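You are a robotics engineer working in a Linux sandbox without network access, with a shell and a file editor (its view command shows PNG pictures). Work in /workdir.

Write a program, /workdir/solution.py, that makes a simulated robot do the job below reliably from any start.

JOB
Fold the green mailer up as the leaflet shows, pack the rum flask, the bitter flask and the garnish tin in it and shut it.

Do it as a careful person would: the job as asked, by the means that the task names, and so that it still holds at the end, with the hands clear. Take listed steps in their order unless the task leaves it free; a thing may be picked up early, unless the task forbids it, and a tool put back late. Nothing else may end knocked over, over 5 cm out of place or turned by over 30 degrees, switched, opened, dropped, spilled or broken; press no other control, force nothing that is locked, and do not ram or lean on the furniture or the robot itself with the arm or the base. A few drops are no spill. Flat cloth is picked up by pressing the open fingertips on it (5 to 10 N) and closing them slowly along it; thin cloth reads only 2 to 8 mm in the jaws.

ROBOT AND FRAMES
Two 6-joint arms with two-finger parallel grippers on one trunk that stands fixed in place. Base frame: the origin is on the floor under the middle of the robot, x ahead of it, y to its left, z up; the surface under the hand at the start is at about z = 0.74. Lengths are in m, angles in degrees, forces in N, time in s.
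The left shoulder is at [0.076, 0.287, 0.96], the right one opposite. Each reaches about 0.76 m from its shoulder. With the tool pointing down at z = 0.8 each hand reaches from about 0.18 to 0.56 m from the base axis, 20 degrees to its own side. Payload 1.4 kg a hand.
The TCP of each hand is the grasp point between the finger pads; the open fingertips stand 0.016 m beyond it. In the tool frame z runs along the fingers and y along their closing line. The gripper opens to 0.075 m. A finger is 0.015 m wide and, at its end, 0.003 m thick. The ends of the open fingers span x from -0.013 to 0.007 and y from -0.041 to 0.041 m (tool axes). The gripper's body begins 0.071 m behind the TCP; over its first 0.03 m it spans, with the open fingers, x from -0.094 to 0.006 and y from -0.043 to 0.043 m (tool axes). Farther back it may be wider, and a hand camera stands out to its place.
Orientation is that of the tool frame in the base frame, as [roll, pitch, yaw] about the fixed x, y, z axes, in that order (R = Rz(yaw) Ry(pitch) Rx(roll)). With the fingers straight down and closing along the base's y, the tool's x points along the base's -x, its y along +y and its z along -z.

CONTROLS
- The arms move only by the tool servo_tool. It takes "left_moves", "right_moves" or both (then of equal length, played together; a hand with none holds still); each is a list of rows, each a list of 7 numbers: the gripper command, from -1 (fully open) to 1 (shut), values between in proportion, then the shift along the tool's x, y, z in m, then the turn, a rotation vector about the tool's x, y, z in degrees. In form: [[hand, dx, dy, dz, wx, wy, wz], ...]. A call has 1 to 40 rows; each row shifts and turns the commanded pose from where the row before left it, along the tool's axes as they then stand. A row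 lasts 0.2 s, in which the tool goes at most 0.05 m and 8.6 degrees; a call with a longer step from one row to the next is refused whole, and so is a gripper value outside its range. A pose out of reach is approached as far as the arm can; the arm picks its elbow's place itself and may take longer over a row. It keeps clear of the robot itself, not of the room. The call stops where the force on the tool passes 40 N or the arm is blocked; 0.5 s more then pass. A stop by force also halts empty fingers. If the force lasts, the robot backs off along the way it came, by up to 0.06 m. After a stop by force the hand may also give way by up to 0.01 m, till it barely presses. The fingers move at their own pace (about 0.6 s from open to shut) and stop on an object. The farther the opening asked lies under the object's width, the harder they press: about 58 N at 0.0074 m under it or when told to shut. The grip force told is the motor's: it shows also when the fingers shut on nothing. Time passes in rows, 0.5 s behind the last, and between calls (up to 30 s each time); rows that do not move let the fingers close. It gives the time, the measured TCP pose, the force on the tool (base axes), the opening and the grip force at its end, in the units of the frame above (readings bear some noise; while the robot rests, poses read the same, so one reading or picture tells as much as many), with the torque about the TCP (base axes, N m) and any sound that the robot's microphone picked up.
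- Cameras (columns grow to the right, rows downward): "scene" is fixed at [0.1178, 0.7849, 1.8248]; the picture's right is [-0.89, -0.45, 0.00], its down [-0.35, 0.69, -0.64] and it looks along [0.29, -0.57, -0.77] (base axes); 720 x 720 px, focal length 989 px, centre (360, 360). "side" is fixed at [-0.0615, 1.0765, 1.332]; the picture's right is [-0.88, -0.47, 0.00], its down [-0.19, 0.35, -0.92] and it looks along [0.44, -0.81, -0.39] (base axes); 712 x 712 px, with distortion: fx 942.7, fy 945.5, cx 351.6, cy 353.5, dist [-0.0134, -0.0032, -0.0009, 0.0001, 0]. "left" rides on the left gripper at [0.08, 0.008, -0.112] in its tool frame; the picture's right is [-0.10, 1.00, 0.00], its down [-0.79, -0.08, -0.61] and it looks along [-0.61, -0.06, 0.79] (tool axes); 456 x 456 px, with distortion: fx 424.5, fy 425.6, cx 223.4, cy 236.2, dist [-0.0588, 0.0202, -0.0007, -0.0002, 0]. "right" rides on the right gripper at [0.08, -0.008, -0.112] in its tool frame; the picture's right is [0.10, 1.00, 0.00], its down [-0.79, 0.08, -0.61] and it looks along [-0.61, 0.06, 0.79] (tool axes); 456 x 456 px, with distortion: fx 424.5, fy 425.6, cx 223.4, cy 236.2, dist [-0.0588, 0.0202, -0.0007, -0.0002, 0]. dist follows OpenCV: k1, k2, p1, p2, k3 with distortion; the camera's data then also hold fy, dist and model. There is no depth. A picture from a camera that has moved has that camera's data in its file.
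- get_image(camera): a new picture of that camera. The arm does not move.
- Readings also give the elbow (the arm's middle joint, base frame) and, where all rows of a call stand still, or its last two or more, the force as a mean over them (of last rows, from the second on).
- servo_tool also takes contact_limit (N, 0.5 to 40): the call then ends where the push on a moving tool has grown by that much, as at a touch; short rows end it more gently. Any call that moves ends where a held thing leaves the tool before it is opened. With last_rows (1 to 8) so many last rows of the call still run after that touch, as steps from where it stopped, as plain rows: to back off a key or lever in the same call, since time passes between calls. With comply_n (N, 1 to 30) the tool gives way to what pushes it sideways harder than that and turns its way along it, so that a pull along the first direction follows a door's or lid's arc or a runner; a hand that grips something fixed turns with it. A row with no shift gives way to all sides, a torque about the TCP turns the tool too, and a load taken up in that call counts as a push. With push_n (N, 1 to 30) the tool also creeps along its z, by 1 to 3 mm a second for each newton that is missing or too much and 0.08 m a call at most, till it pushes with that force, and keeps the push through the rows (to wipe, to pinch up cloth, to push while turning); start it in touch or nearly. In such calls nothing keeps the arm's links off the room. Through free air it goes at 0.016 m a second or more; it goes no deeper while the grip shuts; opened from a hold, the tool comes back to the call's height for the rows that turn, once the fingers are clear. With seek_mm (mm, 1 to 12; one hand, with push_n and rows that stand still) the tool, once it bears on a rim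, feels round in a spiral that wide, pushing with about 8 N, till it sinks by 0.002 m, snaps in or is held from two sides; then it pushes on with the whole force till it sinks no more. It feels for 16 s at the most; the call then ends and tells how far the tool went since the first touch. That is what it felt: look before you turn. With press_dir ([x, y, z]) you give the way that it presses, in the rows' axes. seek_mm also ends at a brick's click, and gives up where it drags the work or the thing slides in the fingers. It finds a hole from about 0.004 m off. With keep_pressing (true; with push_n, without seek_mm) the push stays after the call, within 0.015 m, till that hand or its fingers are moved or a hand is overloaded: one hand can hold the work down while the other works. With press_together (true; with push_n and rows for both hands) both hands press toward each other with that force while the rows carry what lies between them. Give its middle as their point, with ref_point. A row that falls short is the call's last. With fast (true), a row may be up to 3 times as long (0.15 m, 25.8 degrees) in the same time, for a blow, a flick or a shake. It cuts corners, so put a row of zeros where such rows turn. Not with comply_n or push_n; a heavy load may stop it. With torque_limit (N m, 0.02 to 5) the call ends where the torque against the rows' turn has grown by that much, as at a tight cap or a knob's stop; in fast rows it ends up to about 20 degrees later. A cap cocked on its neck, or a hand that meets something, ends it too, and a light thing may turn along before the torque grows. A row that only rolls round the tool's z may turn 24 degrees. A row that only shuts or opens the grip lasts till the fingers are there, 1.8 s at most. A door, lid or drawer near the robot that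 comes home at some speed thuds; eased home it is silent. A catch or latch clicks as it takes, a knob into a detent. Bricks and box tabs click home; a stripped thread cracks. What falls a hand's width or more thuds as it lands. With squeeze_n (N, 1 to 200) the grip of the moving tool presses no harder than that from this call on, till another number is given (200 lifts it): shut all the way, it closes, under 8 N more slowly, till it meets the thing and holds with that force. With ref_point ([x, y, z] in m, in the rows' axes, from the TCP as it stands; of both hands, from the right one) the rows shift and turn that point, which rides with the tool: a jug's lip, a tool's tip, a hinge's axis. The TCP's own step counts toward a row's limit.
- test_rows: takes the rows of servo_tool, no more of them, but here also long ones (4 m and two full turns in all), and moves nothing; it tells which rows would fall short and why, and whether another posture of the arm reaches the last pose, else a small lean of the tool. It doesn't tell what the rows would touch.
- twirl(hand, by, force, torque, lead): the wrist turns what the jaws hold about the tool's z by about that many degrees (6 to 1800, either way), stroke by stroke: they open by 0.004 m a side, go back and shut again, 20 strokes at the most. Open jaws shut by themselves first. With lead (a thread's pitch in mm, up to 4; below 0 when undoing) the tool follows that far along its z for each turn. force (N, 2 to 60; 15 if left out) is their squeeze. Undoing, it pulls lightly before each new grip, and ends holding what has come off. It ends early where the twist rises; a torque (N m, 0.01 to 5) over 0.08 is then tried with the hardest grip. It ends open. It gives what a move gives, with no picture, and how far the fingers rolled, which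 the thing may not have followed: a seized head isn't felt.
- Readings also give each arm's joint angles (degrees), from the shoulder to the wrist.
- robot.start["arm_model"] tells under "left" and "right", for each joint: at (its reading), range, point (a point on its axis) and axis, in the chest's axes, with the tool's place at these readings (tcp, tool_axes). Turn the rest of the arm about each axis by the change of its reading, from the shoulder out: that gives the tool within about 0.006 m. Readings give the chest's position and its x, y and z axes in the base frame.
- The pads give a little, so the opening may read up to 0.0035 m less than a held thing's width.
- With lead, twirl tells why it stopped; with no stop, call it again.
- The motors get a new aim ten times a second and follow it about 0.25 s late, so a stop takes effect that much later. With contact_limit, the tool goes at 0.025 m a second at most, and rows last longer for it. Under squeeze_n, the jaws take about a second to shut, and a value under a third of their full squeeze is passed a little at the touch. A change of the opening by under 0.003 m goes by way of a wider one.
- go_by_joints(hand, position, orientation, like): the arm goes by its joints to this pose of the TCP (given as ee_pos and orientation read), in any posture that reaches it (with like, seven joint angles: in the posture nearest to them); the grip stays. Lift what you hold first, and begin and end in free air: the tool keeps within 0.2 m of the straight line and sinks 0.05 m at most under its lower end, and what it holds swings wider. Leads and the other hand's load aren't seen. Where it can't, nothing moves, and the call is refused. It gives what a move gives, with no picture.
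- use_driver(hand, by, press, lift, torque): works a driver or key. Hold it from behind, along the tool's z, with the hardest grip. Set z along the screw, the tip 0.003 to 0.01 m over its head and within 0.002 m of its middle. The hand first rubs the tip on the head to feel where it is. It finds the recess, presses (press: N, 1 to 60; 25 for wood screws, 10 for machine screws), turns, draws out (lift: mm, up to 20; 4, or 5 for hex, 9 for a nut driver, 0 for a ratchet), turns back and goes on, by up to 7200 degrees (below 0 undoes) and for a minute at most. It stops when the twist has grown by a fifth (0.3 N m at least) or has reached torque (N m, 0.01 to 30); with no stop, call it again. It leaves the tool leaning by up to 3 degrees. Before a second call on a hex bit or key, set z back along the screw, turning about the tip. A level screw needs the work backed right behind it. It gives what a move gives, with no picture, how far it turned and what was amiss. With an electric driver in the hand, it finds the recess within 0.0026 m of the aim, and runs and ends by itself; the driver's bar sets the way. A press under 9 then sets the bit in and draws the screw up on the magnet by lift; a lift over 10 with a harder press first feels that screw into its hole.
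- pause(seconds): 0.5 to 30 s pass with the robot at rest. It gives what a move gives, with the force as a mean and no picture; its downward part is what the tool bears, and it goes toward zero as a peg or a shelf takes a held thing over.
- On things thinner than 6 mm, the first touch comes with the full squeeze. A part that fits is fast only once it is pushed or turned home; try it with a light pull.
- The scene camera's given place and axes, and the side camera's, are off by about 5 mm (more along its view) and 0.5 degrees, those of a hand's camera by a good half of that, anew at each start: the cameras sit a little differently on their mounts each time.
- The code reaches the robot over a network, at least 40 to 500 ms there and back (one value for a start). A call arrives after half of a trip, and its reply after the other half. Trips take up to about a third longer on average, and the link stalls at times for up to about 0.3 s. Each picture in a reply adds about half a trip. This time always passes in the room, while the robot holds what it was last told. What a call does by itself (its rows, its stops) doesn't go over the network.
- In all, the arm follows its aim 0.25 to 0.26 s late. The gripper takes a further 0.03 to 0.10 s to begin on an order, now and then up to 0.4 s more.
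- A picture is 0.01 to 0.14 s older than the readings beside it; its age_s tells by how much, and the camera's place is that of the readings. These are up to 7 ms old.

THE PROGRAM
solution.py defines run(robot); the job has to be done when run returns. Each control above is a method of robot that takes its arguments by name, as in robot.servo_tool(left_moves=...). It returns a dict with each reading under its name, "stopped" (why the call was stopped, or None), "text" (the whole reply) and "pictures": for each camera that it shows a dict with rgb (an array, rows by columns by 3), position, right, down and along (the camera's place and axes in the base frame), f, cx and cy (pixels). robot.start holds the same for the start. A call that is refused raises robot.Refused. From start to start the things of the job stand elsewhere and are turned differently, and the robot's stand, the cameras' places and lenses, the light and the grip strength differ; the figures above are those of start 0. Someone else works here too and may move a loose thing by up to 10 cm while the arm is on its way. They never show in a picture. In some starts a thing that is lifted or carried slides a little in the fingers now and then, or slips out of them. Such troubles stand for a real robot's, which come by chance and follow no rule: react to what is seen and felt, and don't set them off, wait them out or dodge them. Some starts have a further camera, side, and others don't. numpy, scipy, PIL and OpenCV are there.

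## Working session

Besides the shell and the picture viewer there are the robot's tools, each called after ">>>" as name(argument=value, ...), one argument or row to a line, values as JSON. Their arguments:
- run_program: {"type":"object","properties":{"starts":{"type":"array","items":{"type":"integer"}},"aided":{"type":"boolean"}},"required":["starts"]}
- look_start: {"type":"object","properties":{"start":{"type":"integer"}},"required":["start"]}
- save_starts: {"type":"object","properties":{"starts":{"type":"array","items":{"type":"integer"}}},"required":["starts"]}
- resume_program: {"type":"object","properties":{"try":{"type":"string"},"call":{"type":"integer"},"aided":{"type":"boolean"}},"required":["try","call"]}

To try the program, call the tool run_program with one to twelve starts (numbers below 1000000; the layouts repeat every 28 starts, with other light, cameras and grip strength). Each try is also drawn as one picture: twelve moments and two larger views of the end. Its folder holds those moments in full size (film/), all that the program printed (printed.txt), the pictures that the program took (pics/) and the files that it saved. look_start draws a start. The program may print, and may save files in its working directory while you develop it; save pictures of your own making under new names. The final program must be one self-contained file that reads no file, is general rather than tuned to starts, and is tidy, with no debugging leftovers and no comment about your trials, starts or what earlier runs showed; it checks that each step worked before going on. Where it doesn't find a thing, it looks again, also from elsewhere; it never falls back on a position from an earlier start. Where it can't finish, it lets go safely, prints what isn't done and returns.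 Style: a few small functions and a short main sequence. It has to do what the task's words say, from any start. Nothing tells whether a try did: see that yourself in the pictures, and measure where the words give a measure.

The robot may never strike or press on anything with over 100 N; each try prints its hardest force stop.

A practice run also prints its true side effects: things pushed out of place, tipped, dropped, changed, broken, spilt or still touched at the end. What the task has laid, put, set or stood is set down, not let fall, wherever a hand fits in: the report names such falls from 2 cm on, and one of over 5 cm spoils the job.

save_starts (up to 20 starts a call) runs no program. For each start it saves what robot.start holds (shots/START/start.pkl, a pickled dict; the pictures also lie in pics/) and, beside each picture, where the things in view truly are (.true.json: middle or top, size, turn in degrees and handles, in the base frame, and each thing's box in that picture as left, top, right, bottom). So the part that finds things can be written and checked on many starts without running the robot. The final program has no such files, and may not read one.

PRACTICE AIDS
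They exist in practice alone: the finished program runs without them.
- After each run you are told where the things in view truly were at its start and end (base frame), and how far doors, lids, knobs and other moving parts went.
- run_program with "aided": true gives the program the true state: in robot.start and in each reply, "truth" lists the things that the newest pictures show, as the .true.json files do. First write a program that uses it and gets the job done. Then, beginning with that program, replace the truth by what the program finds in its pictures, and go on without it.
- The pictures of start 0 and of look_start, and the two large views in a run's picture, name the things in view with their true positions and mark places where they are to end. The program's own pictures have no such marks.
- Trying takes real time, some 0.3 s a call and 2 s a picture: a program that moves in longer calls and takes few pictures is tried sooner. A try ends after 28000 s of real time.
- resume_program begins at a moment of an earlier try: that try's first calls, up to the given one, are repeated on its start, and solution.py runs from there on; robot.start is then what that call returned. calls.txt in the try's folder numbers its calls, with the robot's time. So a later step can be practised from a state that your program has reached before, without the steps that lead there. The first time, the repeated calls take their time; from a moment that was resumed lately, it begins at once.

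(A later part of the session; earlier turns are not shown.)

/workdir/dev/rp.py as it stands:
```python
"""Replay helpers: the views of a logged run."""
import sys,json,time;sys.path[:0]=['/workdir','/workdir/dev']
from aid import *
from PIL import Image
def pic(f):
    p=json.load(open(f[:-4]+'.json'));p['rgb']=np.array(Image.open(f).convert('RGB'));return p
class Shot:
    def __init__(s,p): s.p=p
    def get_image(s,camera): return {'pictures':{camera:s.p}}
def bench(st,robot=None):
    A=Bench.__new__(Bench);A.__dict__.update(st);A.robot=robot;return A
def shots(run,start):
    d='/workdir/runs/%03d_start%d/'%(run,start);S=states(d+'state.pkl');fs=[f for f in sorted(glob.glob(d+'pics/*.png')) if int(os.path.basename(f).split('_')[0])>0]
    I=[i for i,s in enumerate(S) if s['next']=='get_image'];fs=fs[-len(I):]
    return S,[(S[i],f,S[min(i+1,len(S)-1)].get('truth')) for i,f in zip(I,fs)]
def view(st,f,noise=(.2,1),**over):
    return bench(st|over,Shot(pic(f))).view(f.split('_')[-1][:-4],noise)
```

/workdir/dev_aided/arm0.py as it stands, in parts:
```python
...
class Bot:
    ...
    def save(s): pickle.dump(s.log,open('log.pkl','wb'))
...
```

```bash
cd /workdir; grep "look\|== stage\|While" runs/063_start26/log.txt | cut -c1-170 | sed 's/  look//'
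```

```text
== stage 1 find the goods call 58 t 160
== stage 2 crease the front wall call 61 t 163
 ratchet:29 v3 n694 sh0.98 err[0.4 1.5 -0.3] fr:0>-0(1)/0
 ratchet:42 v3 n673 sh0.98 err[0.5 1.3 -0.1] fr:7>3(1)/4
 ratchet:42 v3 n671 sh0.97 err[0.6 1.3 -0.1] fr:10>17(1)/17
 ratchet:42 v3 n667 sh0.97 err[0.5 1.3 -0.1] fr:24>28(1)/28
== stage 3 crease the tuck flap call 98 t 232
 pinch:93 v3 n635 sh0.98 err[-0.3 0.8 -0.1] fr:28>28(1)/28
 pinch:107 v3 n574 sh0.95 err[-0.7 1.0 -0.1]
 let_go:118 v3 n483 sh0.83 err[1.4 -0.7 -0.1] fr:48>48(2)/48
 pinch:93 v3 n458 sh0.91 err[2.8 1.9 0.0] fr:48>47(2)/48
 pinch:107 v3 n397 sh0.94 err[3.0 0.2 -0.1]
 let_go:118 v3 n471 sh0.89 err[2.3 0.6 -0.1] fr:48>47(2)/48
 pinch:93 v3 n458 sh0.91 err[2.7 1.6 0.0] fr:47>47(2)/48
 pinch:107 v3 n394 sh0.77 err[2.4 -1.4 -0.2] !fr:88>86(1)/81 FIX
 let_go:118 v3 n482 sh0.89 err[2.5 0.9 -0.2] fr:48>46(2)/48
 ratchet:29 v3 n549 sh0.86 err[2.2 0.0 -0.2] flap:0>2(2)/0
 ratchet:42 v3 n536 sh0.87 err[2.1 1.3 -0.3] flap:9>2(2)/0
 ratchet:42 v3 n538 sh0.88 err[1.6 1.3 -0.2] flap:9>6(1)/5
 ratchet:42 v3 n531 sh0.88 err[2.3 1.2 -0.1] flap:13>21(1)/20
== stage 4 raise the back wall call 201 t 416
 raise_back:57 v3 n516 sh0.92 err[0.0 -0.8 0.1] flap:21>21(1)/20
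 raise_back:68 v3 n454 sh0.80 err[-0.5 -1.3 0.1] bk:58>57(1)/58 lid:0>2(1)/1 flap:5>-2(1)/-2
 raise_back:73 v3 n641 sh0.86 err[0.7 1.1 -0.1] fr:46>46(2)/48 bk:57>57(1)/58 lid:2>1(1)/1 flap:-2>-1(1)/-2
== stage 5 stand the back wall up call 227 t 476
 pinch:93 v3 n484 sh0.81 err[1.8 1.1 0.1] fr:46>46(2)/48
 pinch:107 v3 n401 sh0.80 err[0.5 -0.2 -0.2] !fr:88>86(1)/84 !bk:57>50(1)/52
 let_go:118 v3 n484 sh0.83 err[-0.9 2.6 0.0] fr:48>49(1)/48 !bk:57>53(1)/51 FIX
 overbend_back:94 v3 n928 sh0.92 err[2.1 2.0 0.0] fr:49>49(0)/48 bk:51>50(1)/? lid:1>1(2)/? flap:-1>-1(2)/?
 overbend_back:107 v3 n966 sh0.89 err[1.8 1.3 -0.4] fr:49>48(0)/48 bk:86>93(1)/? lid:1>4(1)/2 flap:-1>-1(1)/-2 lbkE:-30>-46(4)/-33 FIX rbkE:-30>-32(1)/?
== stage 6 fold the right back ear in call 273 t 596
 pinch:93 v3 n682 sh0.86 err[-2.6 2.1 -0.2] fr:48>48(1)/48
 pinch:107 v3 n645 sh0.85 err[-2.8 1.2 0.0] !fr:88>88(1)/83 !bk:93>84(1)/85 FIX
 fold_ear:128 v3 n615 sh0.76 err[-0.9 1.3 -0.1] !fr:88>88(1)/83 bk:85>80(1)/81 lid:4>0(1)/0 rbkE:90>98(4)/95
== stage 7 fold the right front ear in call 300 t 655
 fold_ear:128 v3 n590 sh0.90 err[-1.1 1.8 -0.2] bk:80>80(1)/81 lid:0>0(1)/0 rfrE:90>90(12)/89
== stage 8 straighten the back wall call 310 t 687
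 stand_back:142 v3 n558 sh0.90 err[-1.6 1.1 -0.2] bk:87>86(1)/88 lid:0>1(1)/0
== stage 9 roll the right wall call 320 t 709
 roll_side:167 v3 n443 sh0.89 err[-3.2 3.2 0.4] bk:86>86(1)/87 lid:1>0(1)/0 router:90>88(1)/?
== stage 10 fold the left back ear in call 353 t 774
 let_go:118 v3 n608 sh0.90 err[-2.4 2.7 0.2] fr:85>85(1)/85
 pinch:93 v3 n678 sh0.85 err[1.6 1.5 -0.3] fr:85>85(0)/85 !rbkE:98>98(2)/90 FIX
 pinch:107 v3 n512 sh0.79 err[1.0 2.9 0.1]
 fold_ear:128 v3 n511 sh0.82 err[0.8 1.8 0.1] bk:86>88(1)/87 lid:0>-1(1)/0 lbkE:90>98(3)/95
== stage 11 fold the left front ear in call 383 t 830
 fold_ear:128 v3 n475 sh0.92 err[0.4 1.4 -0.1] bk:88>86(1)/87 lid:-1>1(1)/0 lfrE:90>90(12)/89
== stage 12 straighten the back wall call 393 t 860
 stand_back:142 v3 n472 sh0.90 err[0.4 1.6 0.0] bk:87>88(1)/88 lid:1>2(1)/1
== stage 13 roll the left wall call 403 t 888
 roll_side:167 v3 n371 sh0.83 err[1.9 2.9 -0.6] bk:88>89(1)/88 lid:2>-0(2)/1 louter:90>91(2)/? !linner:90>90(2)/101 FIX
 roll_side:167 v3 n387 sh0.81 err[1.8 3.3 -0.7] bk:89>90(1)/88 lid:-0>-1(2)/1 louter:90>91(2)/? !linner:90>90(2)/99 FIX
== stage 14 pack the goods call 456 t 990
 let_go:118 v3 n520 sh0.87 err[2.5 4.9 -0.6] FIXB fr:85>84(1)/87 !ltop:90>89(1)/80 FIX
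 pinch:93 v3 n485 sh0.79 err[-1.7 1.7 0.3] fr:84>88(1)/87 !lbkE:98>98(1)/90 FIX
 pinch:107 v3 n287 sh0.91 err[-1.5 3.3 -0.2]
 let_go:118 v3 n422 sh0.87 err[-0.8 3.7 0.3] fr:85>88(1)/90
 pack:114 v3 n809 sh0.69 err[0.9 1.9 -0.4]
 pack:114 v3 n903 sh0.77 err[0.7 1.6 -0.2]
 pack:114 v3 n888 sh0.74 err[0.8 1.7 -0.2]
While trying to pack the goods: stopped in row 4 (right hand): the held thing left the tool; the commanded pose is now the measured one.
  v3 n854 sh0.75 err[0.3 1.5 0.0] fr:88>91(1)/? bk:90>91(1)/88 lid:-1>-4(1)/0 flap:-1>0(1)/-2
 pack:114 v3 n849 sh0.75 err[0.4 1.4 0.0] !lid:-4>-4(1)/0
== stage 15 fold the right wing call 554 t 1162
 pinch:93 v3 n453 sh0.80 err[-1.3 3.7 0.4] fr:91>88(1)/90 !lid:-4>-3(1)/0
 pinch:107 v3 n402 sh0.86 err[-0.9 2.7 0.4] !lid:-4>-3(1)/0
 fold_wing:209 v3 n433 sh0.88 err[-0.5 1.9 0.0] bk:91>86(1)/84 lid:-4>-3(2)/-2 flap:0>0(1)/? rwing:92>94(2)/?
== stage 16 fold the left wing call 577 t 1203
 let_go:118 v3 n515 sh0.77 err[-1.1 2.9 0.0] fr:85>87(1)/88
 pinch:93 v3 n561 sh0.85 err[3.0 0.7 -0.5] fr:87>88(0)/88
 pinch:107 v3 n424 sh0.89 err[1.6 1.0 -0.2]
 fold_wing:209 v3 n400 sh0.92 err[1.6 1.1 -0.3] bk:86>84(1)/86 lid:-3>-0(1)/-2 flap:0>0(1)/? lwing:92>88(9)/?
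== stage 17 fold the tuck flap call 606 t 1249
 let_go:118 v3 n505 sh0.86 err[1.7 0.1 -0.6] fr:85>91(0)/89
 crease_flap:222 v3 n752 sh0.88 err[-0.3 1.4 0.2] bk:84>84(1)/? lid:-0>-0(1)/-2 flap:0>0(1)/-2
 crease_flap:234 v3 n768 sh0.88 err[-0.5 1.9 0.2] bk:84>84(1)/? lid:-0>2(1)/0 flap:52>50(1)/51
== stage 18 shut the lid call 628 t 1295
 shut:248 v3 n782 sh0.87 err[-0.4 2.0 0.2] bk:84>84(1)/? lid:2>2(1)/0 flap:50>50(1)/51
 shut:263 v3 n792 sh0.94 err[0.4 1.6 -0.1] fr:91>86(1)/? lid:90>90(2)/91
```

View /workdir/runs/063_start26/film.png

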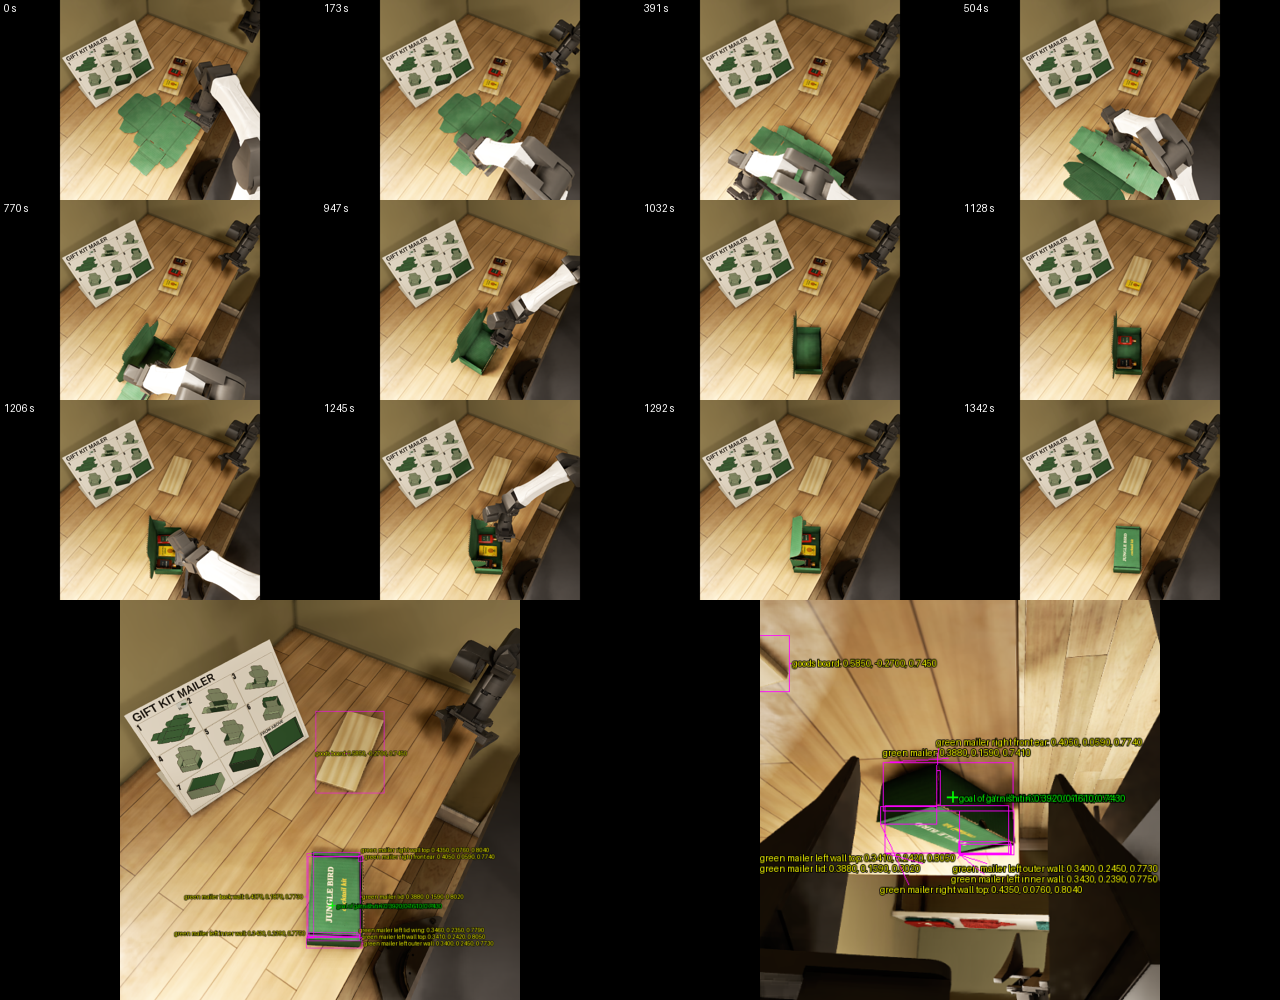

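```bash
cd /workdir; sed -n '/== stage 5/,/== stage 7/p' runs/063_start26/log.txt | grep -v "pinch\|let_go\|bring" | cut -c1-150; echo; sed -n '/== stage 5/,$p' runs/063_start1/log.txt | grep -v "^#.*\(pinch\|let_go\|bring\)" | cut -c1-170 | head -42
```

```text
== stage 5 stand the back wall up call 227 t 476
#250 overbend_back:93 l[-290 -217 184]e[0 0 0]F[0 -1 -1]w75.1 
  look overbend_back:94 v3 n928 sh0.92 err[2.1 2.0 0.0] fr:49>49(0)/48 bk:51>50(1)/? lid:1>1(2)/? flap:-1>-1(2)/?
#254 overbend_back:95 l[-170 9 61]e[0 -1 1]F[3 -4 0]w0.0 
#255 pin:174<overbend_back:96 l[-156 11 15]e[-1 1 1]F[1 0 1]w0.0 
#256 pin:175<overbend_back:96 l[-155 10 4]e[0 0 4]F[0 -2 3]w0.0 
#257 pin:176<overbend_back:96 l[-157 10 0]e[-2 0 -3]F[-3 3 18]w0.0 
#258 reach_behind_lid:84<overbend_back:97 r[203 150 97]e[1 0 0]F[2 -7 1]w0.1 box[-2 -3 -1|0 0 0] 
#259 reach_behind_lid:85<overbend_back:97 r[101 153 83]e[1 -1 1]F[5 -8 2]w0.1 
#260 overbend_back:98 r[100 -29 91]e[0 2 0]F[-4 5 0]w0.1 rwing=3 
#261 overbend_back:99 r[69 11 57]e[-3 2 5]F[4 -5 1]w0.1 bk=133 lid=3 rwing=2 box[-2 -3 0|0 0 0] 
#262 overbend_back:100 r[69 2 30]e[-3 7 -4]F[0 1 20]w0.1 bk=148 lbkE=-26 rbkE=-26 box[-2 -3 0|0 0 0] 
#264 overbend_back:103 r[73 84 65]e[1 -1 -1]F[6 -9 2]w0.1 bk=95 lbkE=-33 rbkE=-31 box[-2 -3 0|0 0 0] 
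#265 overbend_back:104 r[182 90 75]e[0 0 -1]F[-3 5 -2]w0.1 box[-2 -3 0|0 0 0] 
#266 unpin:180<overbend_back:105 l[-155 10 4]e[0 0 2]F[-4 3 1]w0.0 box[-2 -3 0|0 0 0] 
#267 unpin:181<overbend_back:105 l[-155 10 47]e[0 0 -1]F[0 1 -2]w0.0 box[-2 -3 0|0 0 0] 
#268 overbend_back:106 l[-293 -216 184]e[0 0 0]F[-1 0 0]w75.1 
#269 overbend_back:106 r[502 -110 185]e[-1 0 -1]F[0 0 1]w74.8 
  look overbend_back:107 v3 n966 sh0.89 err[1.8 1.3 -0.4] fr:49>48(0)/48 bk:86>93(1)/? lid:1>4(1)/2 flap:-1>-1(1)/-2 lbkE:-30>-46(4)/-33 FIX rbkE:-30>
== stage 6 fold the right back ear in call 273 t 596
#291 fold_ear:121 r[152 93 82]e[0 1 -1]F[4 -9 1]w0.2 box[2 -3 2|-2 0 0] 
#292 fold_ear:122 r[122 91 13]e[0 -1 1]F[5 -9 3]w0.2 rbkE=-29 box[2 -3 2|-2 0 0] 
#293 fold_ear:123 r[56 51 14]e[3 -1 -2]F[3 -2 1]w0.2 bk=81 rbkE=172 
#294 fold_ear:125 r[114 20 19]e[1 0 1]F[3 -4 2]w0.2 rbkE=95 
#295 fold_ear:126 r[137 20 88]e[-1 1 -1]F[-4 4 -2]w0.2 
#296 fold_ear:127 r[509 -115 185]e[-1 0 0]F[0 -1 -1]w75.2 box[0 -1 1|-2 0 1] 
  look fold_ear:128 v3 n615 sh0.76 err[-0.9 1.3 -0.1] !fr:88>88(1)/83 bk:85>80(1)/81 lid:4>0(1)/0 rbkE:90>98(4)/95
== stage 7 fold the right front ear in call 300 t 655

== stage 5 stand the back wall up call 169 t 374
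  look pinch:93 v3 n455 sh0.86 err[1.3 0.8 0.4] fr:43>43(2)/45
  look pinch:107 v3 n419 sh0.85 err[2.1 0.2 0.2] !bk:57>51(1)/53
  look let_go:118 v3 n579 sh0.94 err[0.6 -0.8 0.2] fr:48>50(1)/50 !bk:57>52(1)/51 FIX
#191 overbend_back:93 l[-267 -348 181]e[2 -2 -3]F[-3 0 0]w75.2 
  look overbend_back:94 v3 n829 sh0.96 err[0.1 2.6 -0.1] fr:50>51(1)/50 bk:51>50(1)/? lid:2>1(2)/? flap:-1>-6(4)/?
#195 overbend_back:95 l[-170 7 58]e[0 -3 -2]F[4 -6 2]w0.0 box[0 -3 0|0 0 0] 
#196 pin:174<overbend_back:96 l[-155 8 14]e[0 -2 0]F[2 -4 2]w0.0 box[0 -3 0|0 0 0] 
#197 pin:175<overbend_back:96 l[-154 9 4]e[1 -1 4]F[-2 2 7]w0.0 box[0 -3 -1|0 0 0] 
#198 pin:176<overbend_back:96 l[-156 9 -1]e[-1 -1 -3]F[0 0 18]w0.0 box[0 -3 -1|0 0 0] 
#199 reach_behind_lid:84<overbend_back:97 r[203 151 97]e[0 1 0]F[1 -5 1]w0.1 box[0 -3 -1|0 0 0] 
#200 reach_behind_lid:85<overbend_back:97 r[101 154 82]e[1 0 0]F[5 -5 2]w0.1 bk=54 rwing=2 box[0 -3 1|0 0 0] 
#201 overbend_back:98 r[98 -28 92]e[-2 3 1]F[-4 7 0]w0.1 lid=4 rwing=4 box[0 -3 0|0 0 0] 
#202 overbend_back:99 r[70 12 58]e[-2 3 6]F[-4 7 0]w0.1 bk=130 rwing=1 box[0 -3 0|0 0 0] 
#203 overbend_back:100 r[71 2 27]e[-1 7 -7]F[3 0 20]w0.1 bk=148 lbkE=-25 rbkE=-25 box[0 -3 0|-2 0 0] 
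#205 overbend_back:103 r[73 85 63]e[1 0 -2]F[-3 3 -1]w0.1 bk=95 lid=2 lbkE=-34 rbkE=-32 box[0 -3 0|0 0 0] 
#206 overbend_back:104 r[182 92 72]e[0 2 -3]F[2 -3 -1]w0.1 rbkE=-30 box[0 -3 0|0 0 0] 
#207 unpin:180<overbend_back:105 l[-153 8 4]e[2 -2 2]F[-5 6 4]w0.0 box[0 -3 0|0 0 0] 
#208 unpin:181<overbend_back:105 l[-153 7 47]e[2 -3 -1]F[-5 7 -2]w0.0 box[0 -3 0|0 0 0] 
#209 overbend_back:106 l[-266 -352 184]e[2 -1 0]F[-1 1 1]w74.8 box[0 -3 0|0 0 0] 
#210 overbend_back:106 r[565 -117 188]e[-2 1 2]F[0 3 1]w75.2 box[1 -3 1|1 0 0] 
  look overbend_back:107 v3 n907 sh0.95 err[-0.9 2.4 0.0] fr:51>51(1)/50 bk:86>94(1)/? lid:1>2(1)/? flap:-6>-1(1)/? lbkE:-30>-33(2)/? rbkE:-30>-29(1)/?
== stage 6 fold the right back ear in call 214 t 499
  look pinch:93 v3 n625 sh0.93 err[-0.8 -1.4 0.4] fr:51>50(1)/50
  look pinch:107 v3 n538 sh0.93 err[-0.1 0.4 0.3] !bk:94>88(1)/86 FIX
#231 fold_ear:121 r[152 89 82]e[-1 -1 -1]F[5 -10 2]w0.0 
#232 fold_ear:122 r[124 90 13]e[0 0 0]F[3 -5 2]w0.0 rbkE=-28 
#233 fold_ear:123 r[52 52 17]e[-1 0 1]F[4 -1 2]w0.0 bk=82 rbkE=3 
#234 fold_ear:125 r[113 20 18]e[0 1 1]F[-3 3 -1]w0.0 
#235 fold_ear:126 r[138 19 87]e[0 0 -1]F[-2 2 -2]w0.0 
#236 fold_ear:127 r[570 -121 184]e[2 -2 -1]F[-1 1 1]w74.8 
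  look fold_ear:128 v3 n531 sh0.96 err[1.0 1.1 0.2] bk:86>82(1)/82 lid:2>-0(1)/0 rbkE:90>3(1)/?
#240 fold_ear:121 r[167 71 81]e[1 -2 -3]F[2 -1 0]w0.1 
#241 fold_ear:122 r[138 72 10]e[2 -1 -3]F[5 -8 2]w0.1 
#242 fold_ear:123 r[54 52 17]e[1 -1 1]F[4 -2 2]w0.1 
#243 fold_ear:125 r[113 20 22]e[0 0 2]F[2 -3 1]w0.1 
#244 fold_ear:126 r[139 20 90]e[0 0 -1]F[-5 4 -2]w0.1 
#245 fold_ear:127 r[568 -119 185]e[0 -1 0]F[-1 0 0]w75.0 
  look fold_ear:128 v3 n550 sh0.97 err[0.8 1.1 0.2] bk:82>82(1)/82 lid:-0>-1(1)/0 rbkE:90>3(1)/?
#249 fold_ear:121 r[166 73 81]e[0 0 -2]F[4 -7 1]w0.0 
#250 fold_ear:122 r[137 73 15]e[1 0 1]F[3 -4 1]w0.0 
#251 fold_ear:123 r[54 51 17]e[1 -2 1]F[4 -2 1]w0.0 
```

```bash
cd /workdir; sed -n '/== stage 5/,$p' runs/063_start0/log.txt | grep -v "^#.*\(pinch\|let_go\|bring\)" | cut -c1-170 | sed -n '14,50p'; echo;  sed -n '/== stage 5/,$p' runs/063_start19/log.txt | grep -v "^#.*\(pinch\|let_go\|bring\)" | cut -c1-170 | sed -n '16,36p'; echo; sed -n '/== stage 4/,$p' runs/063_start6/log.txt | cut -c1-150 | head -14
```

```text
#209 overbend_back:99 r[70 10 55]e[-2 1 3]F[-3 4 1]w0.0 bk=129 lid=3 rwing=1 box[-2 -3 0|0 0 0] 
#210 overbend_back:100 r[67 4 29]e[-5 9 -5]F[0 1 20]w0.0 bk=148 lbkE=-26 rbkE=-26 box[-2 -3 0|0 0 0] 
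#212 overbend_back:103 r[71 85 66]e[-1 -1 0]F[5 -8 3]w0.0 bk=95 lbkE=-33 rbkE=-32 box[-1 -3 0|0 0 0] 
#213 overbend_back:104 r[182 89 71]e[0 -2 -5]F[-1 1 -2]w0.0 rbkE=-25 box[-1 -3 0|0 0 0] 
#214 unpin:180<overbend_back:105 l[-154 9 4]e[1 -1 2]F[1 -2 0]w0.0 box[-1 -3 0|0 0 0] 
#215 unpin:181<overbend_back:105 l[-153 10 46]e[2 0 -2]F[2 -1 -2]w0.0 box[-1 -3 0|0 0 0] 
#216 overbend_back:106 l[-281 -220 182]e[2 -1 -2]F[-1 1 1]w74.5 box[-2 -3 0|0 0 0] 
#217 overbend_back:106 r[512 -114 186]e[0 0 1]F[0 -1 0]w74.4 
  look overbend_back:107 v3 n993 sh0.93 err[1.2 1.1 -0.6] fr:49>49(0)/48 bk:86>94(1)/? lid:1>3(1)/2 flap:-4>-1(1)/-2 lbkE:-30>-31(1)/-33 rbkE:-30>-24(1)/?
== stage 6 fold the right back ear in call 221 t 463
  look pinch:93 v3 n684 sh0.92 err[-1.6 0.3 -0.2] fr:49>48(0)/48
  look pinch:107 v3 n562 sh0.74 err[-1.5 1.5 -0.5] !bk:94>89(1)/89
#238 fold_ear:121 r[157 86 90]e[1 0 2]F[-2 6 -1]w0.0 
#239 fold_ear:122 r[128 88 17]e[2 2 0]F[-2 4 -1]w0.0 fr=89 box[-2 -4 1|-1 0 1] 
#240 fold_ear:123 r[68 67 28]e[15 17 13]F[11 3 7]w0.0 bk=9 rfrE=74 rbkE=100 box[-24 -2 0|0 0 2] 
#241 fold_ear:125 r[113 18 13]e[0 1 0]F[1 -2 2]w0.0 bk=23 rfrE=28 rbkE=60 box[-19 -6 0|0 0 1] 
#242 fold_ear:126 r[137 19 82]e[-2 2 0]F[-4 4 -3]w0.0 lbkE=-2 box[-18 -5 0|0 0 1] 
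#243 fold_ear:127 r[521 -105 185]e[1 1 0]F[-2 -2 -3]w74.7 lid=-1 box[-18 -4 1|0 -1 1] 
  look fold_ear:128 v3 n579 sh0.89 err[0.5 2.7 -0.3] bk:94>19(2)/23 lid:3>5(2)/-1 !lbkE:-31>-32(1)/-1 FIX !rfrE:0>-2(1)/28 FIX rbkE:90>92(10)/60 FIX
== stage 7 fold the right front ear in call 247 t 523
  look let_go:118 v3 n615 sh0.90 err[0.2 0.0 -0.2] fr:48>53(1)/51 !bk:19>23(1)/28 FIX
#254 steady:168 l[-286 -218 185]e[2 -3 0]F[-1 0 -1]w74.7 
  look pinch:93 v3 n637 sh0.91 err[-0.7 0.5 -0.2] fr:53>52(1)/51
  look pinch:107 v3 n558 sh0.97 err[-0.7 1.7 -0.4] !lid:5>2(1)/-1
#271 fold_ear:121 r[166 -72 85]e[0 0 0]F[4 -2 1]w0.0 
#272 fold_ear:122 r[136 -71 16]e[0 1 1]F[4 -1 1]w0.0 
#273 fold_ear:123 r[55 -42 16]e[2 9 1]F[2 4 -1]w0.0 fr=90 lbkE=-5 rfrE=160 box[0 -6 0|0 0 0] 
#274 fold_ear:125 r[113 -18 17]e[-1 0 0]F[-3 4 -3]w0.0 rfrE=89 box[0 -6 0|0 0 0] 
#275 fold_ear:126 r[137 -16 87]e[-1 2 0]F[-3 1 -3]w0.0 box[0 -5 0|0 0 0] 
#276 fold_ear:127 r[511 -113 184]e[-1 1 -1]F[-1 -2 0]w74.8 box[1 -5 0|0 0 0] 
  look fold_ear:128 v3 n563 sh0.95 err[-1.3 1.7 -0.3] bk:28>30(1)/30 lid:5>-1(2)/-1 rfrE:90>90(12)/89
== stage 8 straighten the back wall call 280 t 590
#281 reach_behind_lid:84<stand_back:136 r[202 174 53]e[0 0 0]F[3 -11 3]w0.0 lbkE=-3 
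#282 reach_behind_lid:85<stand_back:136 r[101 179 38]e[1 1 0]F[-3 6 -2]w0.0 bk=36 
#283 stand_back:137 r[100 70 125]e[0 3 -1]F[-2 3 0]w0.0 bk=88 lid=2 lbkE=-11 
#284 stand_back:139 r[99 93 121]e[-1 0 -1]F[1 -3 0]w0.0 bk=80 
#285 stand_back:140 r[185 91 117]e[0 -2 -5]F[-1 0 -3]w0.0 bk=50 lbkE=-6 

#229 overbend_back:103 r[72 85 66]e[0 0 0]F[-5 7 -1]w0.0 bk=97 lid=12 lbkE=-32 rbkE=-30 
#230 overbend_back:104 r[182 90 77]e[0 -1 1]F[-2 6 -2]w0.0 
#231 unpin:180<overbend_back:105 l[-155 10 5]e[0 0 2]F[0 -1 1]w0.0 
#232 unpin:181<overbend_back:105 l[-155 10 47]e[0 0 -1]F[0 0 -2]w0.0 
#233 overbend_back:106 l[-292 -280 184]e[0 0 0]F[1 -1 0]w74.9 fr=38 
#234 overbend_back:106 r[531 -116 185]e[-1 -1 0]F[0 1 0]w74.8 
  look overbend_back:107 v3 n1010 sh0.95 err[2.9 -0.7 -0.5] fr:49>38(0)/38 bk:86>96(1)/? lid:-0>12(1)/? flap:-2>-0(1)/-2 lbkE:-30>-30(1)/-32 rbkE:-30>-31(1)/?
== stage 6 fold the right back ear in call 238 t 522
  look pinch:93 v3 n666 sh0.95 err[-0.2 -0.7 -0.4] fr:38>38(1)/38
  look pinch:107 v3 n514 sh0.84 err[-0.4 -0.1 -0.3] !bk:96>88(1)/89 FIX
#254 fold_ear:121 r[153 91 83]e[1 0 -2]F[4 -10 0]w0.2 box[0 -2 3|-4 0 0] 
#255 fold_ear:122 r[126 90 10]e[4 -1 -5]F[-5 8 -4]w0.2 rbkE=-41 box[-2 -2 4|-3 0 1] 
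#256 fold_ear:123 r[53 51 15]e[0 0 0]F[4 -3 1]w0.2 fr=86 bk=83 lid=8 louter=2 rbkE=-30 rwing=7 box[-9 1 6|-2 -2 2] 
#257 fold_ear:125 r[113 19 17]e[0 1 1]F[3 -3 1]w0.2 box[-7 0 5|-2 -2 1] 
#258 fold_ear:126 r[138 17 84]e[0 -1 -2]F[0 0 -3]w0.2 box[-7 0 5|-2 -2 1] 
#259 fold_ear:127 r[536 -115 184]e[0 -1 -1]F[0 2 1]w74.6 lbkE=-25 box[-7 0 5|-2 -2 1] 
  look fold_ear:128 v3 n556 sh0.81 err[-0.5 0.9 -0.1] bk:89>84(1)/83 lid:12>2(2)/8 !lbkE:-30>-30(1)/-25 rbkE:90>-33(2)/?
  look let_go:118 v3 n656 sh0.88 err[-0.7 -1.1 -0.4] fr:48>50(0)/50 !lid:2>4(1)/9 FIX !lbkE:-30>-30(1)/-26
#269 steady:168 l[-293 -278 184]e[2 0 0]F[1 1 -2]w74.7 
  look pinch:93 v3 n669 sh0.91 err[-0.9 -0.9 -0.4] fr:50>50(0)/50 !lbkE:-30>-30(1)/-26
  look pinch:107 v3 n549 sh0.84 err[-1.3 -1.3 -0.4] !fr:88>86(1)/84 !lbkE:-30>-30(1)/-26

== stage 4 raise the back wall call 124 t 231
#125 raise_back:55 l[-30 306 60]e[0 -1 -5]F[-1 -3 0]w27.0 box[-2 -4 1|0 0 1] 
#126 raise_back:56 r[-1 -1 71]e[-1 -1 1]F[-6 -8 2]w0.0 box[-2 -4 0|0 0 0] 
  look raise_back:57 v3 n489 sh0.97 err[-0.3 0.2 0.1] flap:18>18(1)/18
#130 pin:174<raise_back:58 r[1 1 15]e[1 1 1]F[-3 -3 2]w0.0 
#131 pin:175<raise_back:58 r[2 3 7]e[2 3 7]F[0 0 4]w0.0 
#132 pin:176<raise_back:58 r[1 2 -1]e[1 2 -4]F[-2 -2 17]w0.0 
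#133 raise_back:59 l[-29 306 7]e[1 -1 2]F[0 2 5]w0.0 
#134 raise_back:60 l[-27 296 9]e[3 24 3]F[-1 0 2]w0.3 stopped in row 4 (left hand): the force on the tool passed its limit at 40 N (the readings are f
While trying to raise the back wall: stopped in row 4 (left hand): the force on the tool passed its limit at 40 N (the readings are from after the sto
#135 get_clear:20 l[-26 291 15]e[0 -4 6]F[-3 -2 4]w19.8 box[1 -3 0|0 0 0] 
#136 get_clear:21 l[-56 326 72]e[0 0 -2]F[2 2 -1]w20.0 box[1 -3 0|0 0 0] 
#137 get_clear:20 r[6 13 13]e[2 6 7]F[0 -2 4]w19.5 box[1 -3 0|0 0 0] 
#138 get_clear:21 r[-18 -28 71]e[-4 -4 -10]F[0 1 -2]w19.9 box[0 -4 0|0 0 0] 
```

```bash
cd /workdir; sed -n '/== stage 6/,/fold_ear:121/p' runs/063_start1/log.txt | cut -c1-130;  sed -n '/== stage 6/,/fold_ear:121/p' runs/063_start19/log.txt | cut -c1-130; sed -n '/== stage 5/,/overbend_back:93/p' runs/063_start0/log.txt | cut -c1-130; sed -n '/== stage 5/,/== stage 6/p' runs/063_start19/log.txt | cut -c1-130 | sed -n '20,31p'
```

```text
== stage 6 fold the right back ear in call 214 t 499
#215 pinch:92 l[-44 -88 80]e[1 -3 2]F[3 -4 0]w46.7 
  look pinch:93 v3 n625 sh0.93 err[-0.8 -1.4 0.4] fr:51>50(1)/50
#219 pinch:96 l[-45 -87 53]e[0 -1 0]F[-1 3 -1]w46.7 
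#220 pinch:97 l[-44 -87 24]e[1 -2 1]F[0 -1 0]w46.7 
#221 pinch:98 l[-44 -85 25]e[1 1 2]F[0 0 -2]w30.1 stopped in row 4 (left hand): the held thing left the tool; the commanded pose i
#222 pinch:98 l[-45 -86 24]e[0 -1 1]F[1 -2 5]w27.2 
#223 pinch:100 l[-44 -80 26]e[1 2 -1]F[0 0 9]w20.0 fr=60 
#224 pinch:101 l[-47 -63 34]e[-2 -5 -4]F[-1 3 -1]w3.9 fr=84 bk=90 box[-5 -2 1|-2 0 1] stopped in row 9 (left hand): the held thing
#225 pinch:101 l[-47 -61 34]e[-2 -3 -4]F[0 -3 2]w3.2 bk=86 box[-4 -1 3|-3 0 1] 
#226 pinch:102 l[-48 -61 35]e[-3 -3 -3]F[0 0 1]w1.9 fr=87 box[-4 -3 3|-3 0 0] 
#227 pinch:106 l[-48 -62 30]e[-3 -4 -5]F[-1 3 0]w1.9 fr=88 box[-4 -3 1|0 1 0] 
  look pinch:107 v3 n538 sh0.93 err[-0.1 0.4 0.3] !bk:94>88(1)/86 FIX
#231 fold_ear:121 r[152 89 82]e[-1 -1 -1]F[5 -10 2]w0.0 
== stage 6 fold the right back ear in call 238 t 522
#239 pinch:92 l[-45 -88 68]e[0 0 1]F[-2 2 0]w59.9 box[-3 1 0|0 0 0] 
  look pinch:93 v3 n666 sh0.95 err[-0.2 -0.7 -0.4] fr:38>38(1)/38
#243 pinch:96 l[-44 -89 44]e[1 -1 1]F[1 -1 2]w59.9 
#244 pinch:97 l[-44 -89 14]e[1 -1 1]F[1 -1 1]w59.9 
#245 pinch:98 l[-44 -88 15]e[1 0 1]F[0 0 3]w38.7 fr=40 
#246 pinch:100 l[-48 -81 23]e[-3 1 -3]F[-1 0 -1]w20.1 fr=64 bk=94 box[-4 -7 2|-2 0 1] 
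#247 pinch:101 l[-48 -60 35]e[-3 -2 -3]F[0 -1 1]w3.1 fr=82 bk=89 box[-3 -1 6|-6 0 0] stopped in row 9 (left hand): the held thing 
#248 pinch:101 l[-48 -60 35]e[-3 -2 -3]F[0 1 2]w3.2 box[-3 -1 6|-6 0 1] 
#249 pinch:102 l[-49 -59 34]e[-4 -1 -4]F[1 1 2]w2.1 fr=84 box[-3 -2 6|-6 0 0] 
#250 pinch:106 l[-50 -60 30]e[-5 -3 -4]F[0 2 0]w2.0 box[-3 -1 3|-3 0 0] 
  look pinch:107 v3 n514 sh0.84 err[-0.4 -0.1 -0.3] !bk:96>88(1)/89 FIX
#254 fold_ear:121 r[153 91 83]e[1 0 -2]F[4 -10 0]w0.2 box[0 -2 3|-4 0 0] 
== stage 5 stand the back wall up call 176 t 351
#177 pinch:92 l[-36 -86 76]e[-1 0 2]F[-4 3 1]w50.6 
  look pinch:93 v3 n541 sh0.85 err[1.4 0.0 -0.1] fr:46>47(1)/48
#181 pinch:96 l[-36 -87 53]e[-1 0 2]F[-3 1 2]w50.6 
#182 pinch:97 l[-36 -86 22]e[-1 1 1]F[0 0 1]w50.6 
#183 pinch:98 l[-36 -86 22]e[-1 1 1]F[-2 2 0]w30.7 
#184 pinch:100 l[-36 -77 24]e[-1 5 -3]F[-5 3 1]w22.2 fr=59 bk=55 box[-2 3 0|0 0 0] stopped in row 7 (left hand): the held thing le
#185 pinch:100 l[-35 -76 24]e[0 6 -4]F[-2 -1 1]w19.7 box[-1 3 0|0 0 0] 
#186 pinch:101 l[-34 -56 35]e[1 3 -4]F[1 -1 1]w3.6 fr=82 bk=51 box[-2 5 3|-3 0 0] 
#187 pinch:102 l[-34 -55 35]e[1 3 -3]F[1 -2 1]w3.6 box[-2 5 3|-3 0 0] 
#188 pinch:106 l[-35 -57 34]e[0 0 -1]F[-2 0 2]w3.6 box[-1 5 3|-3 0 1] 
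  look pinch:107 v3 n482 sh0.60 err[2.6 -1.9 -0.3] !fr:88>86(1)/82 FIX !bk:56>53(1)/51
#192 bring:156 l[-38 -59 34]e[-1 3 0]F[0 -3 2]w2.1 box[-7 0 3|-3 0 1] 
#193 let_go:115 l[-40 -84 17]e[-2 0 0]F[0 1 1]w54.3 fr=48 bk=49 box[-9 3 0|0 0 0] 
#194 let_go:116 l[-39 -86 81]e[-1 -1 -1]F[-1 0 -3]w54.3 box[-9 3 0|0 0 0] 
  look let_go:118 v3 n618 sh0.93 err[1.0 1.2 -0.3] fr:48>49(1)/48 !bk:56>49(1)/49 FIX
#198 overbend_back:93 l[-283 -219 183]e[0 -1 -1]F[-2 1 0]w74.8 
#219 overbend_back:95 l[-170 8 60]e[0 -2 0]F[4 -5 1]w0.0 
#220 pin:174<overbend_back:96 l[-156 9 15]e[-1 -1 1]F[-2 1 0]w0.0 
#221 pin:175<overbend_back:96 l[-156 9 3]e[-1 -1 3]F[0 -3 5]w0.0 
#222 pin:176<overbend_back:96 l[-158 10 0]e[-3 0 -3]F[-4 3 18]w0.0 
#223 reach_behind_lid:84<overbend_back:97 r[203 152 97]e[1 1 0]F[3 -7 1]w0.0 
#224 reach_behind_lid:85<overbend_back:97 r[99 157 87]e[-1 2 5]F[6 -8 2]w0.0 
#225 overbend_back:98 r[101 -32 87]e[1 -1 -4]F[-6 10 -2]w0.0 lid=4 ltop=2 rwing=2 
#226 overbend_back:99 r[68 7 71]e[-4 -2 18]F[6 2 10]w0.0 lbkE=-8 rbkE=-7 
#227 overbend_back:100 r[80 -10 26]e[8 -5 -8]F[4 1 24]w0.0 lbkE=-35 rbkE=-35 
#229 overbend_back:103 r[72 85 66]e[0 0 0]F[-5 7 -1]w0.0 bk=97 lid=12 lbkE=-32 rbkE=-30 
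#230 overbend_back:104 r[182 90 77]e[0 -1 1]F[-2 6 -2]w0.0 
#231 unpin:180<overbend_back:105 l[-155 10 5]e[0 0 2]F[0 -1 1]w0.0 
```

```bash
cd /workdir; ls runs/063_start6/film; sed -n '/== stage 4/,$p' runs/063_start6/log.txt | grep "raise_back:\(59\|60\)" | cut -c1-100; grep "raise_back:\(59\|60\|61\)" runs/063_start{26,1,0,19}/log.txt | cut -c10-130; grep -n "^13[45]\b" runs/063_start6/calls.txt | cut -c1-600
```

```text
00_0s.png
01_31s.png
02_77s.png
03_110s.png
04_135s.png
05_155s.png
06_194s.png
07_227s.png
08_268s.png
09_318s.png
10_382s.png
11_423s.png
#133 raise_back:59 l[-29 306 7]e[1 -1 2]F[0 2 5]w0.0 
#134 raise_back:60 l[-27 296 9]e[3 24 3]F[-1 0 2]w0.3 stopped in row 4 (left hand): the force on the
#152 raise_back:59 l[-31 306 7]e[-1 -1 1]F[-3 -5 4]w0.1 box[2 4 0|0 0 0] 
#153 raise_back:60 l[-28 288 10]e[2 16 4]F[-2 -4 2]w0.1 box[3 -1 0|0 0 1] stopped in row 5 (left han
#171 raise_back:59 l[-30 309 6]e[0 2 1]F[-3 -5 6]w0.2 box[3 4 0|0 0 0] 
#172 raise_back:60 l[-27 291 10]e[3 19 5]F[0 -4 1]w0.2 box[3 1 0|0 0 0] stopped in row 5 (left hand)
#190 raise_back:59 l[-29 310 7]e[1 3 1]F[0 3 3]w0.0 box[4 5 0|0 0 0] 
#191 raise_back:60 l[-26 296 10]e[4 24 4]F[-1 -2 2]w0.0 box[4 5 0|0 0 0] stopped in row 5 (left hand
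#209 raise_back:59 l[-30 308 6]e[0 1 1]F[-2 -4 5]w0.0 box[3 5 0|0 0 0] 
#210 raise_back:60 l[-27 291 10]e[3 19 4]F[-1 -3 1]w0.0 box[3 1 0|0 0 0] stopped in row 5 (left hand
start26/log.txt:#210 raise_back:59 l[-30 306 6]e[0 -1 1]F[-2 -5 2]w0.0 box[1 4 0|0 0 0] 
start26/log.txt:#211 raise_back:60 l[-30 276 4]e[0 4 -2]F[-1 7 1]w0.0 box[1 4 0|0 0 0] 
start26/log.txt:#212 raise_back:61 l[-31 5 211]e[-1 0 0]F[1 2 1]w0.0 bk=92 lid=10 flap=27 box[1 4 0|0 0 0] 
start1/log.txt:#152 raise_back:59 l[-31 308 5]e[-1 1 -1]F[-3 -5 2]w0.0 box[1 3 0|0 0 0] 
start1/log.txt:#153 raise_back:60 l[-31 276 4]e[-1 4 -1]F[0 6 -1]w0.0 box[1 3 0|0 0 0] 
start1/log.txt:#154 raise_back:61 l[-29 7 212]e[1 2 1]F[-2 1 0]w0.0 bk=92 lid=10 flap=24 box[1 3 0|0 0 0] 
start0/log.txt:#159 raise_back:59 l[-29 307 7]e[1 0 1]F[-1 -3 1]w0.0 box[2 4 0|0 0 1] 
start0/log.txt:#160 raise_back:60 l[-28 279 3]e[2 7 -2]F[-1 7 1]w0.0 box[2 4 0|0 0 0] 
start0/log.txt:#161 raise_back:61 l[-28 6 211]e[2 2 1]F[-2 1 -1]w0.0 bk=93 lid=10 flap=22 box[2 4 0|0 0 0] 
start19/log.txt:#175 raise_back:59 l[-30 307 6]e[0 0 1]F[-2 -4 2]w0.3 
start19/log.txt:#176 raise_back:60 l[-30 276 3]e[0 4 -3]F[-1 4 -2]w0.3 
start19/log.txt:#177 raise_back:61 l[-30 6 209]e[0 2 -1]F[-2 0 1]w0.3 bk=93 lid=10 flap=24 box[2 3 0|0 0 0] 
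134:134 250.2 s servo_tool
135:135 251.7 s servo_tool
```

View /workdir/runs/063_start6/film.png

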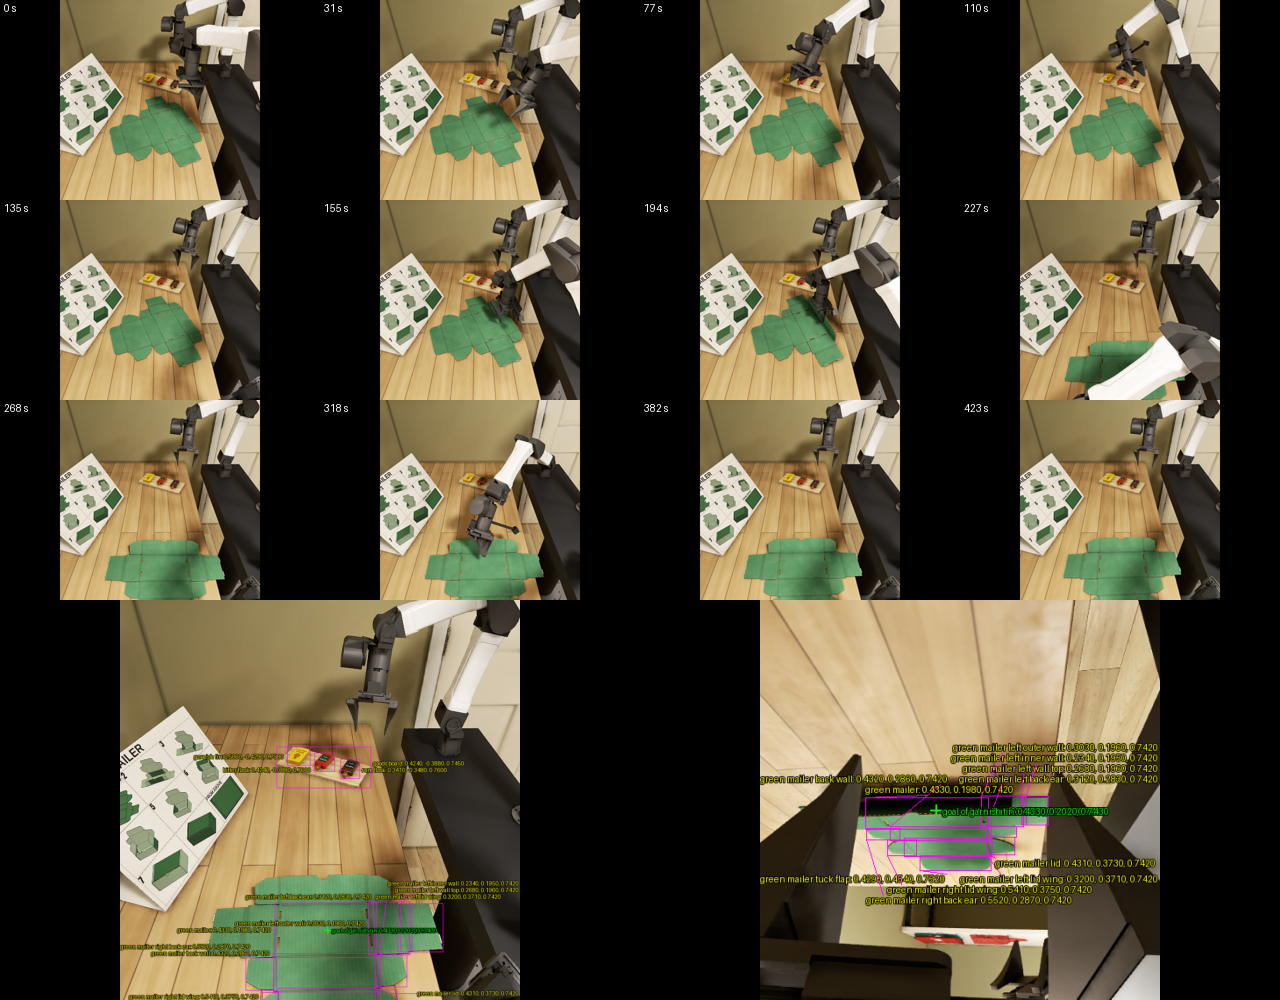

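```bash
cd /workdir; ls runs/063_start6/pics | grep png | tail -42 | tr '\n' ' '; cat dev/lk.py
```

```text
117_scene.png 118_left.png 119_right.png 123_scene.png 124_left.png 125_right.png 128_scene.png 129_left.png 130_right.png 139_scene.png 140_left.png 141_right.png 147_scene.png 148_left.png 149_right.png 162_scene.png 163_left.png 164_right.png 167_scene.png 168_left.png 169_right.png 182_scene.png 183_left.png 184_right.png 187_scene.png 188_left.png 189_right.png 202_scene.png 203_left.png 204_right.png 207_scene.png 208_left.png 209_right.png 222_scene.png 223_left.png 224_right.png 227_scene.png 228_left.png 229_right.png 242_scene.png 243_left.png 244_right.png """Overlay of logged looks: lk.py run start call..."""
from rp import *
from vt import show,sheet
def looks(run,start):
    S,sh=shots(run,start);out=[]
    for st,f,tr in sh:
        if f.endswith('scene.png'): out.append([])
        if out: out[-1].append((st,f,tr))
    return S,out
def outline(v,B,folds,col=(0,255,255),size=400,crop=True):
    im=v.rgb[...,::-1].copy();im[v.clear==0]=im[v.clear==0]*.7+(40,0,40);u=project(v.K,v.pose,rims(B,folds)[0]);k=2;im=cv2.resize(im,None,fx=k,fy=k)
    for p in u[::2]: cv2.circle(im,tuple(np.round(p*k+.5).astype(int)),1,col,-1)
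    if im.shape[0]>1000 and crop:
        c=np.clip(((u.min(0)+u.max(0))/2*k).astype(int),380,1440-380);im=im[c[1]-380:c[1]+380,c[0]-380:c[0]+380]
    return cv2.resize(im,(size,size),interpolation=cv2.INTER_AREA)
if __name__=='__main__':
    S,L=looks(int(sys.argv[1]),int(sys.argv[2]));ims=[]
    for c in map(int,sys.argv[3:]):
        l=min(L,key=lambda l:abs(l[0][0]['calls']+1-c));after=next(s for s in S if s['calls']>l[-1][0]['calls'])
        row=[outline(view(st,f),after['B'],after['folds'],size=480) for st,f,_ in l];ims+=row+[row[0]*0]*(3-len(row))
    sheet(ims,3)
```

```bash
cd /workdir; python3 - <<'E'
from PIL import Image
im=Image.new('RGB',(1368,456))
for i,k in enumerate(('148_left','163_left','149_right')): im.paste(Image.open('runs/063_start6/pics/%s.png'%k),(456*i,0))
im.save('/tmp/m.png')
E
```

```text
(no output)
```

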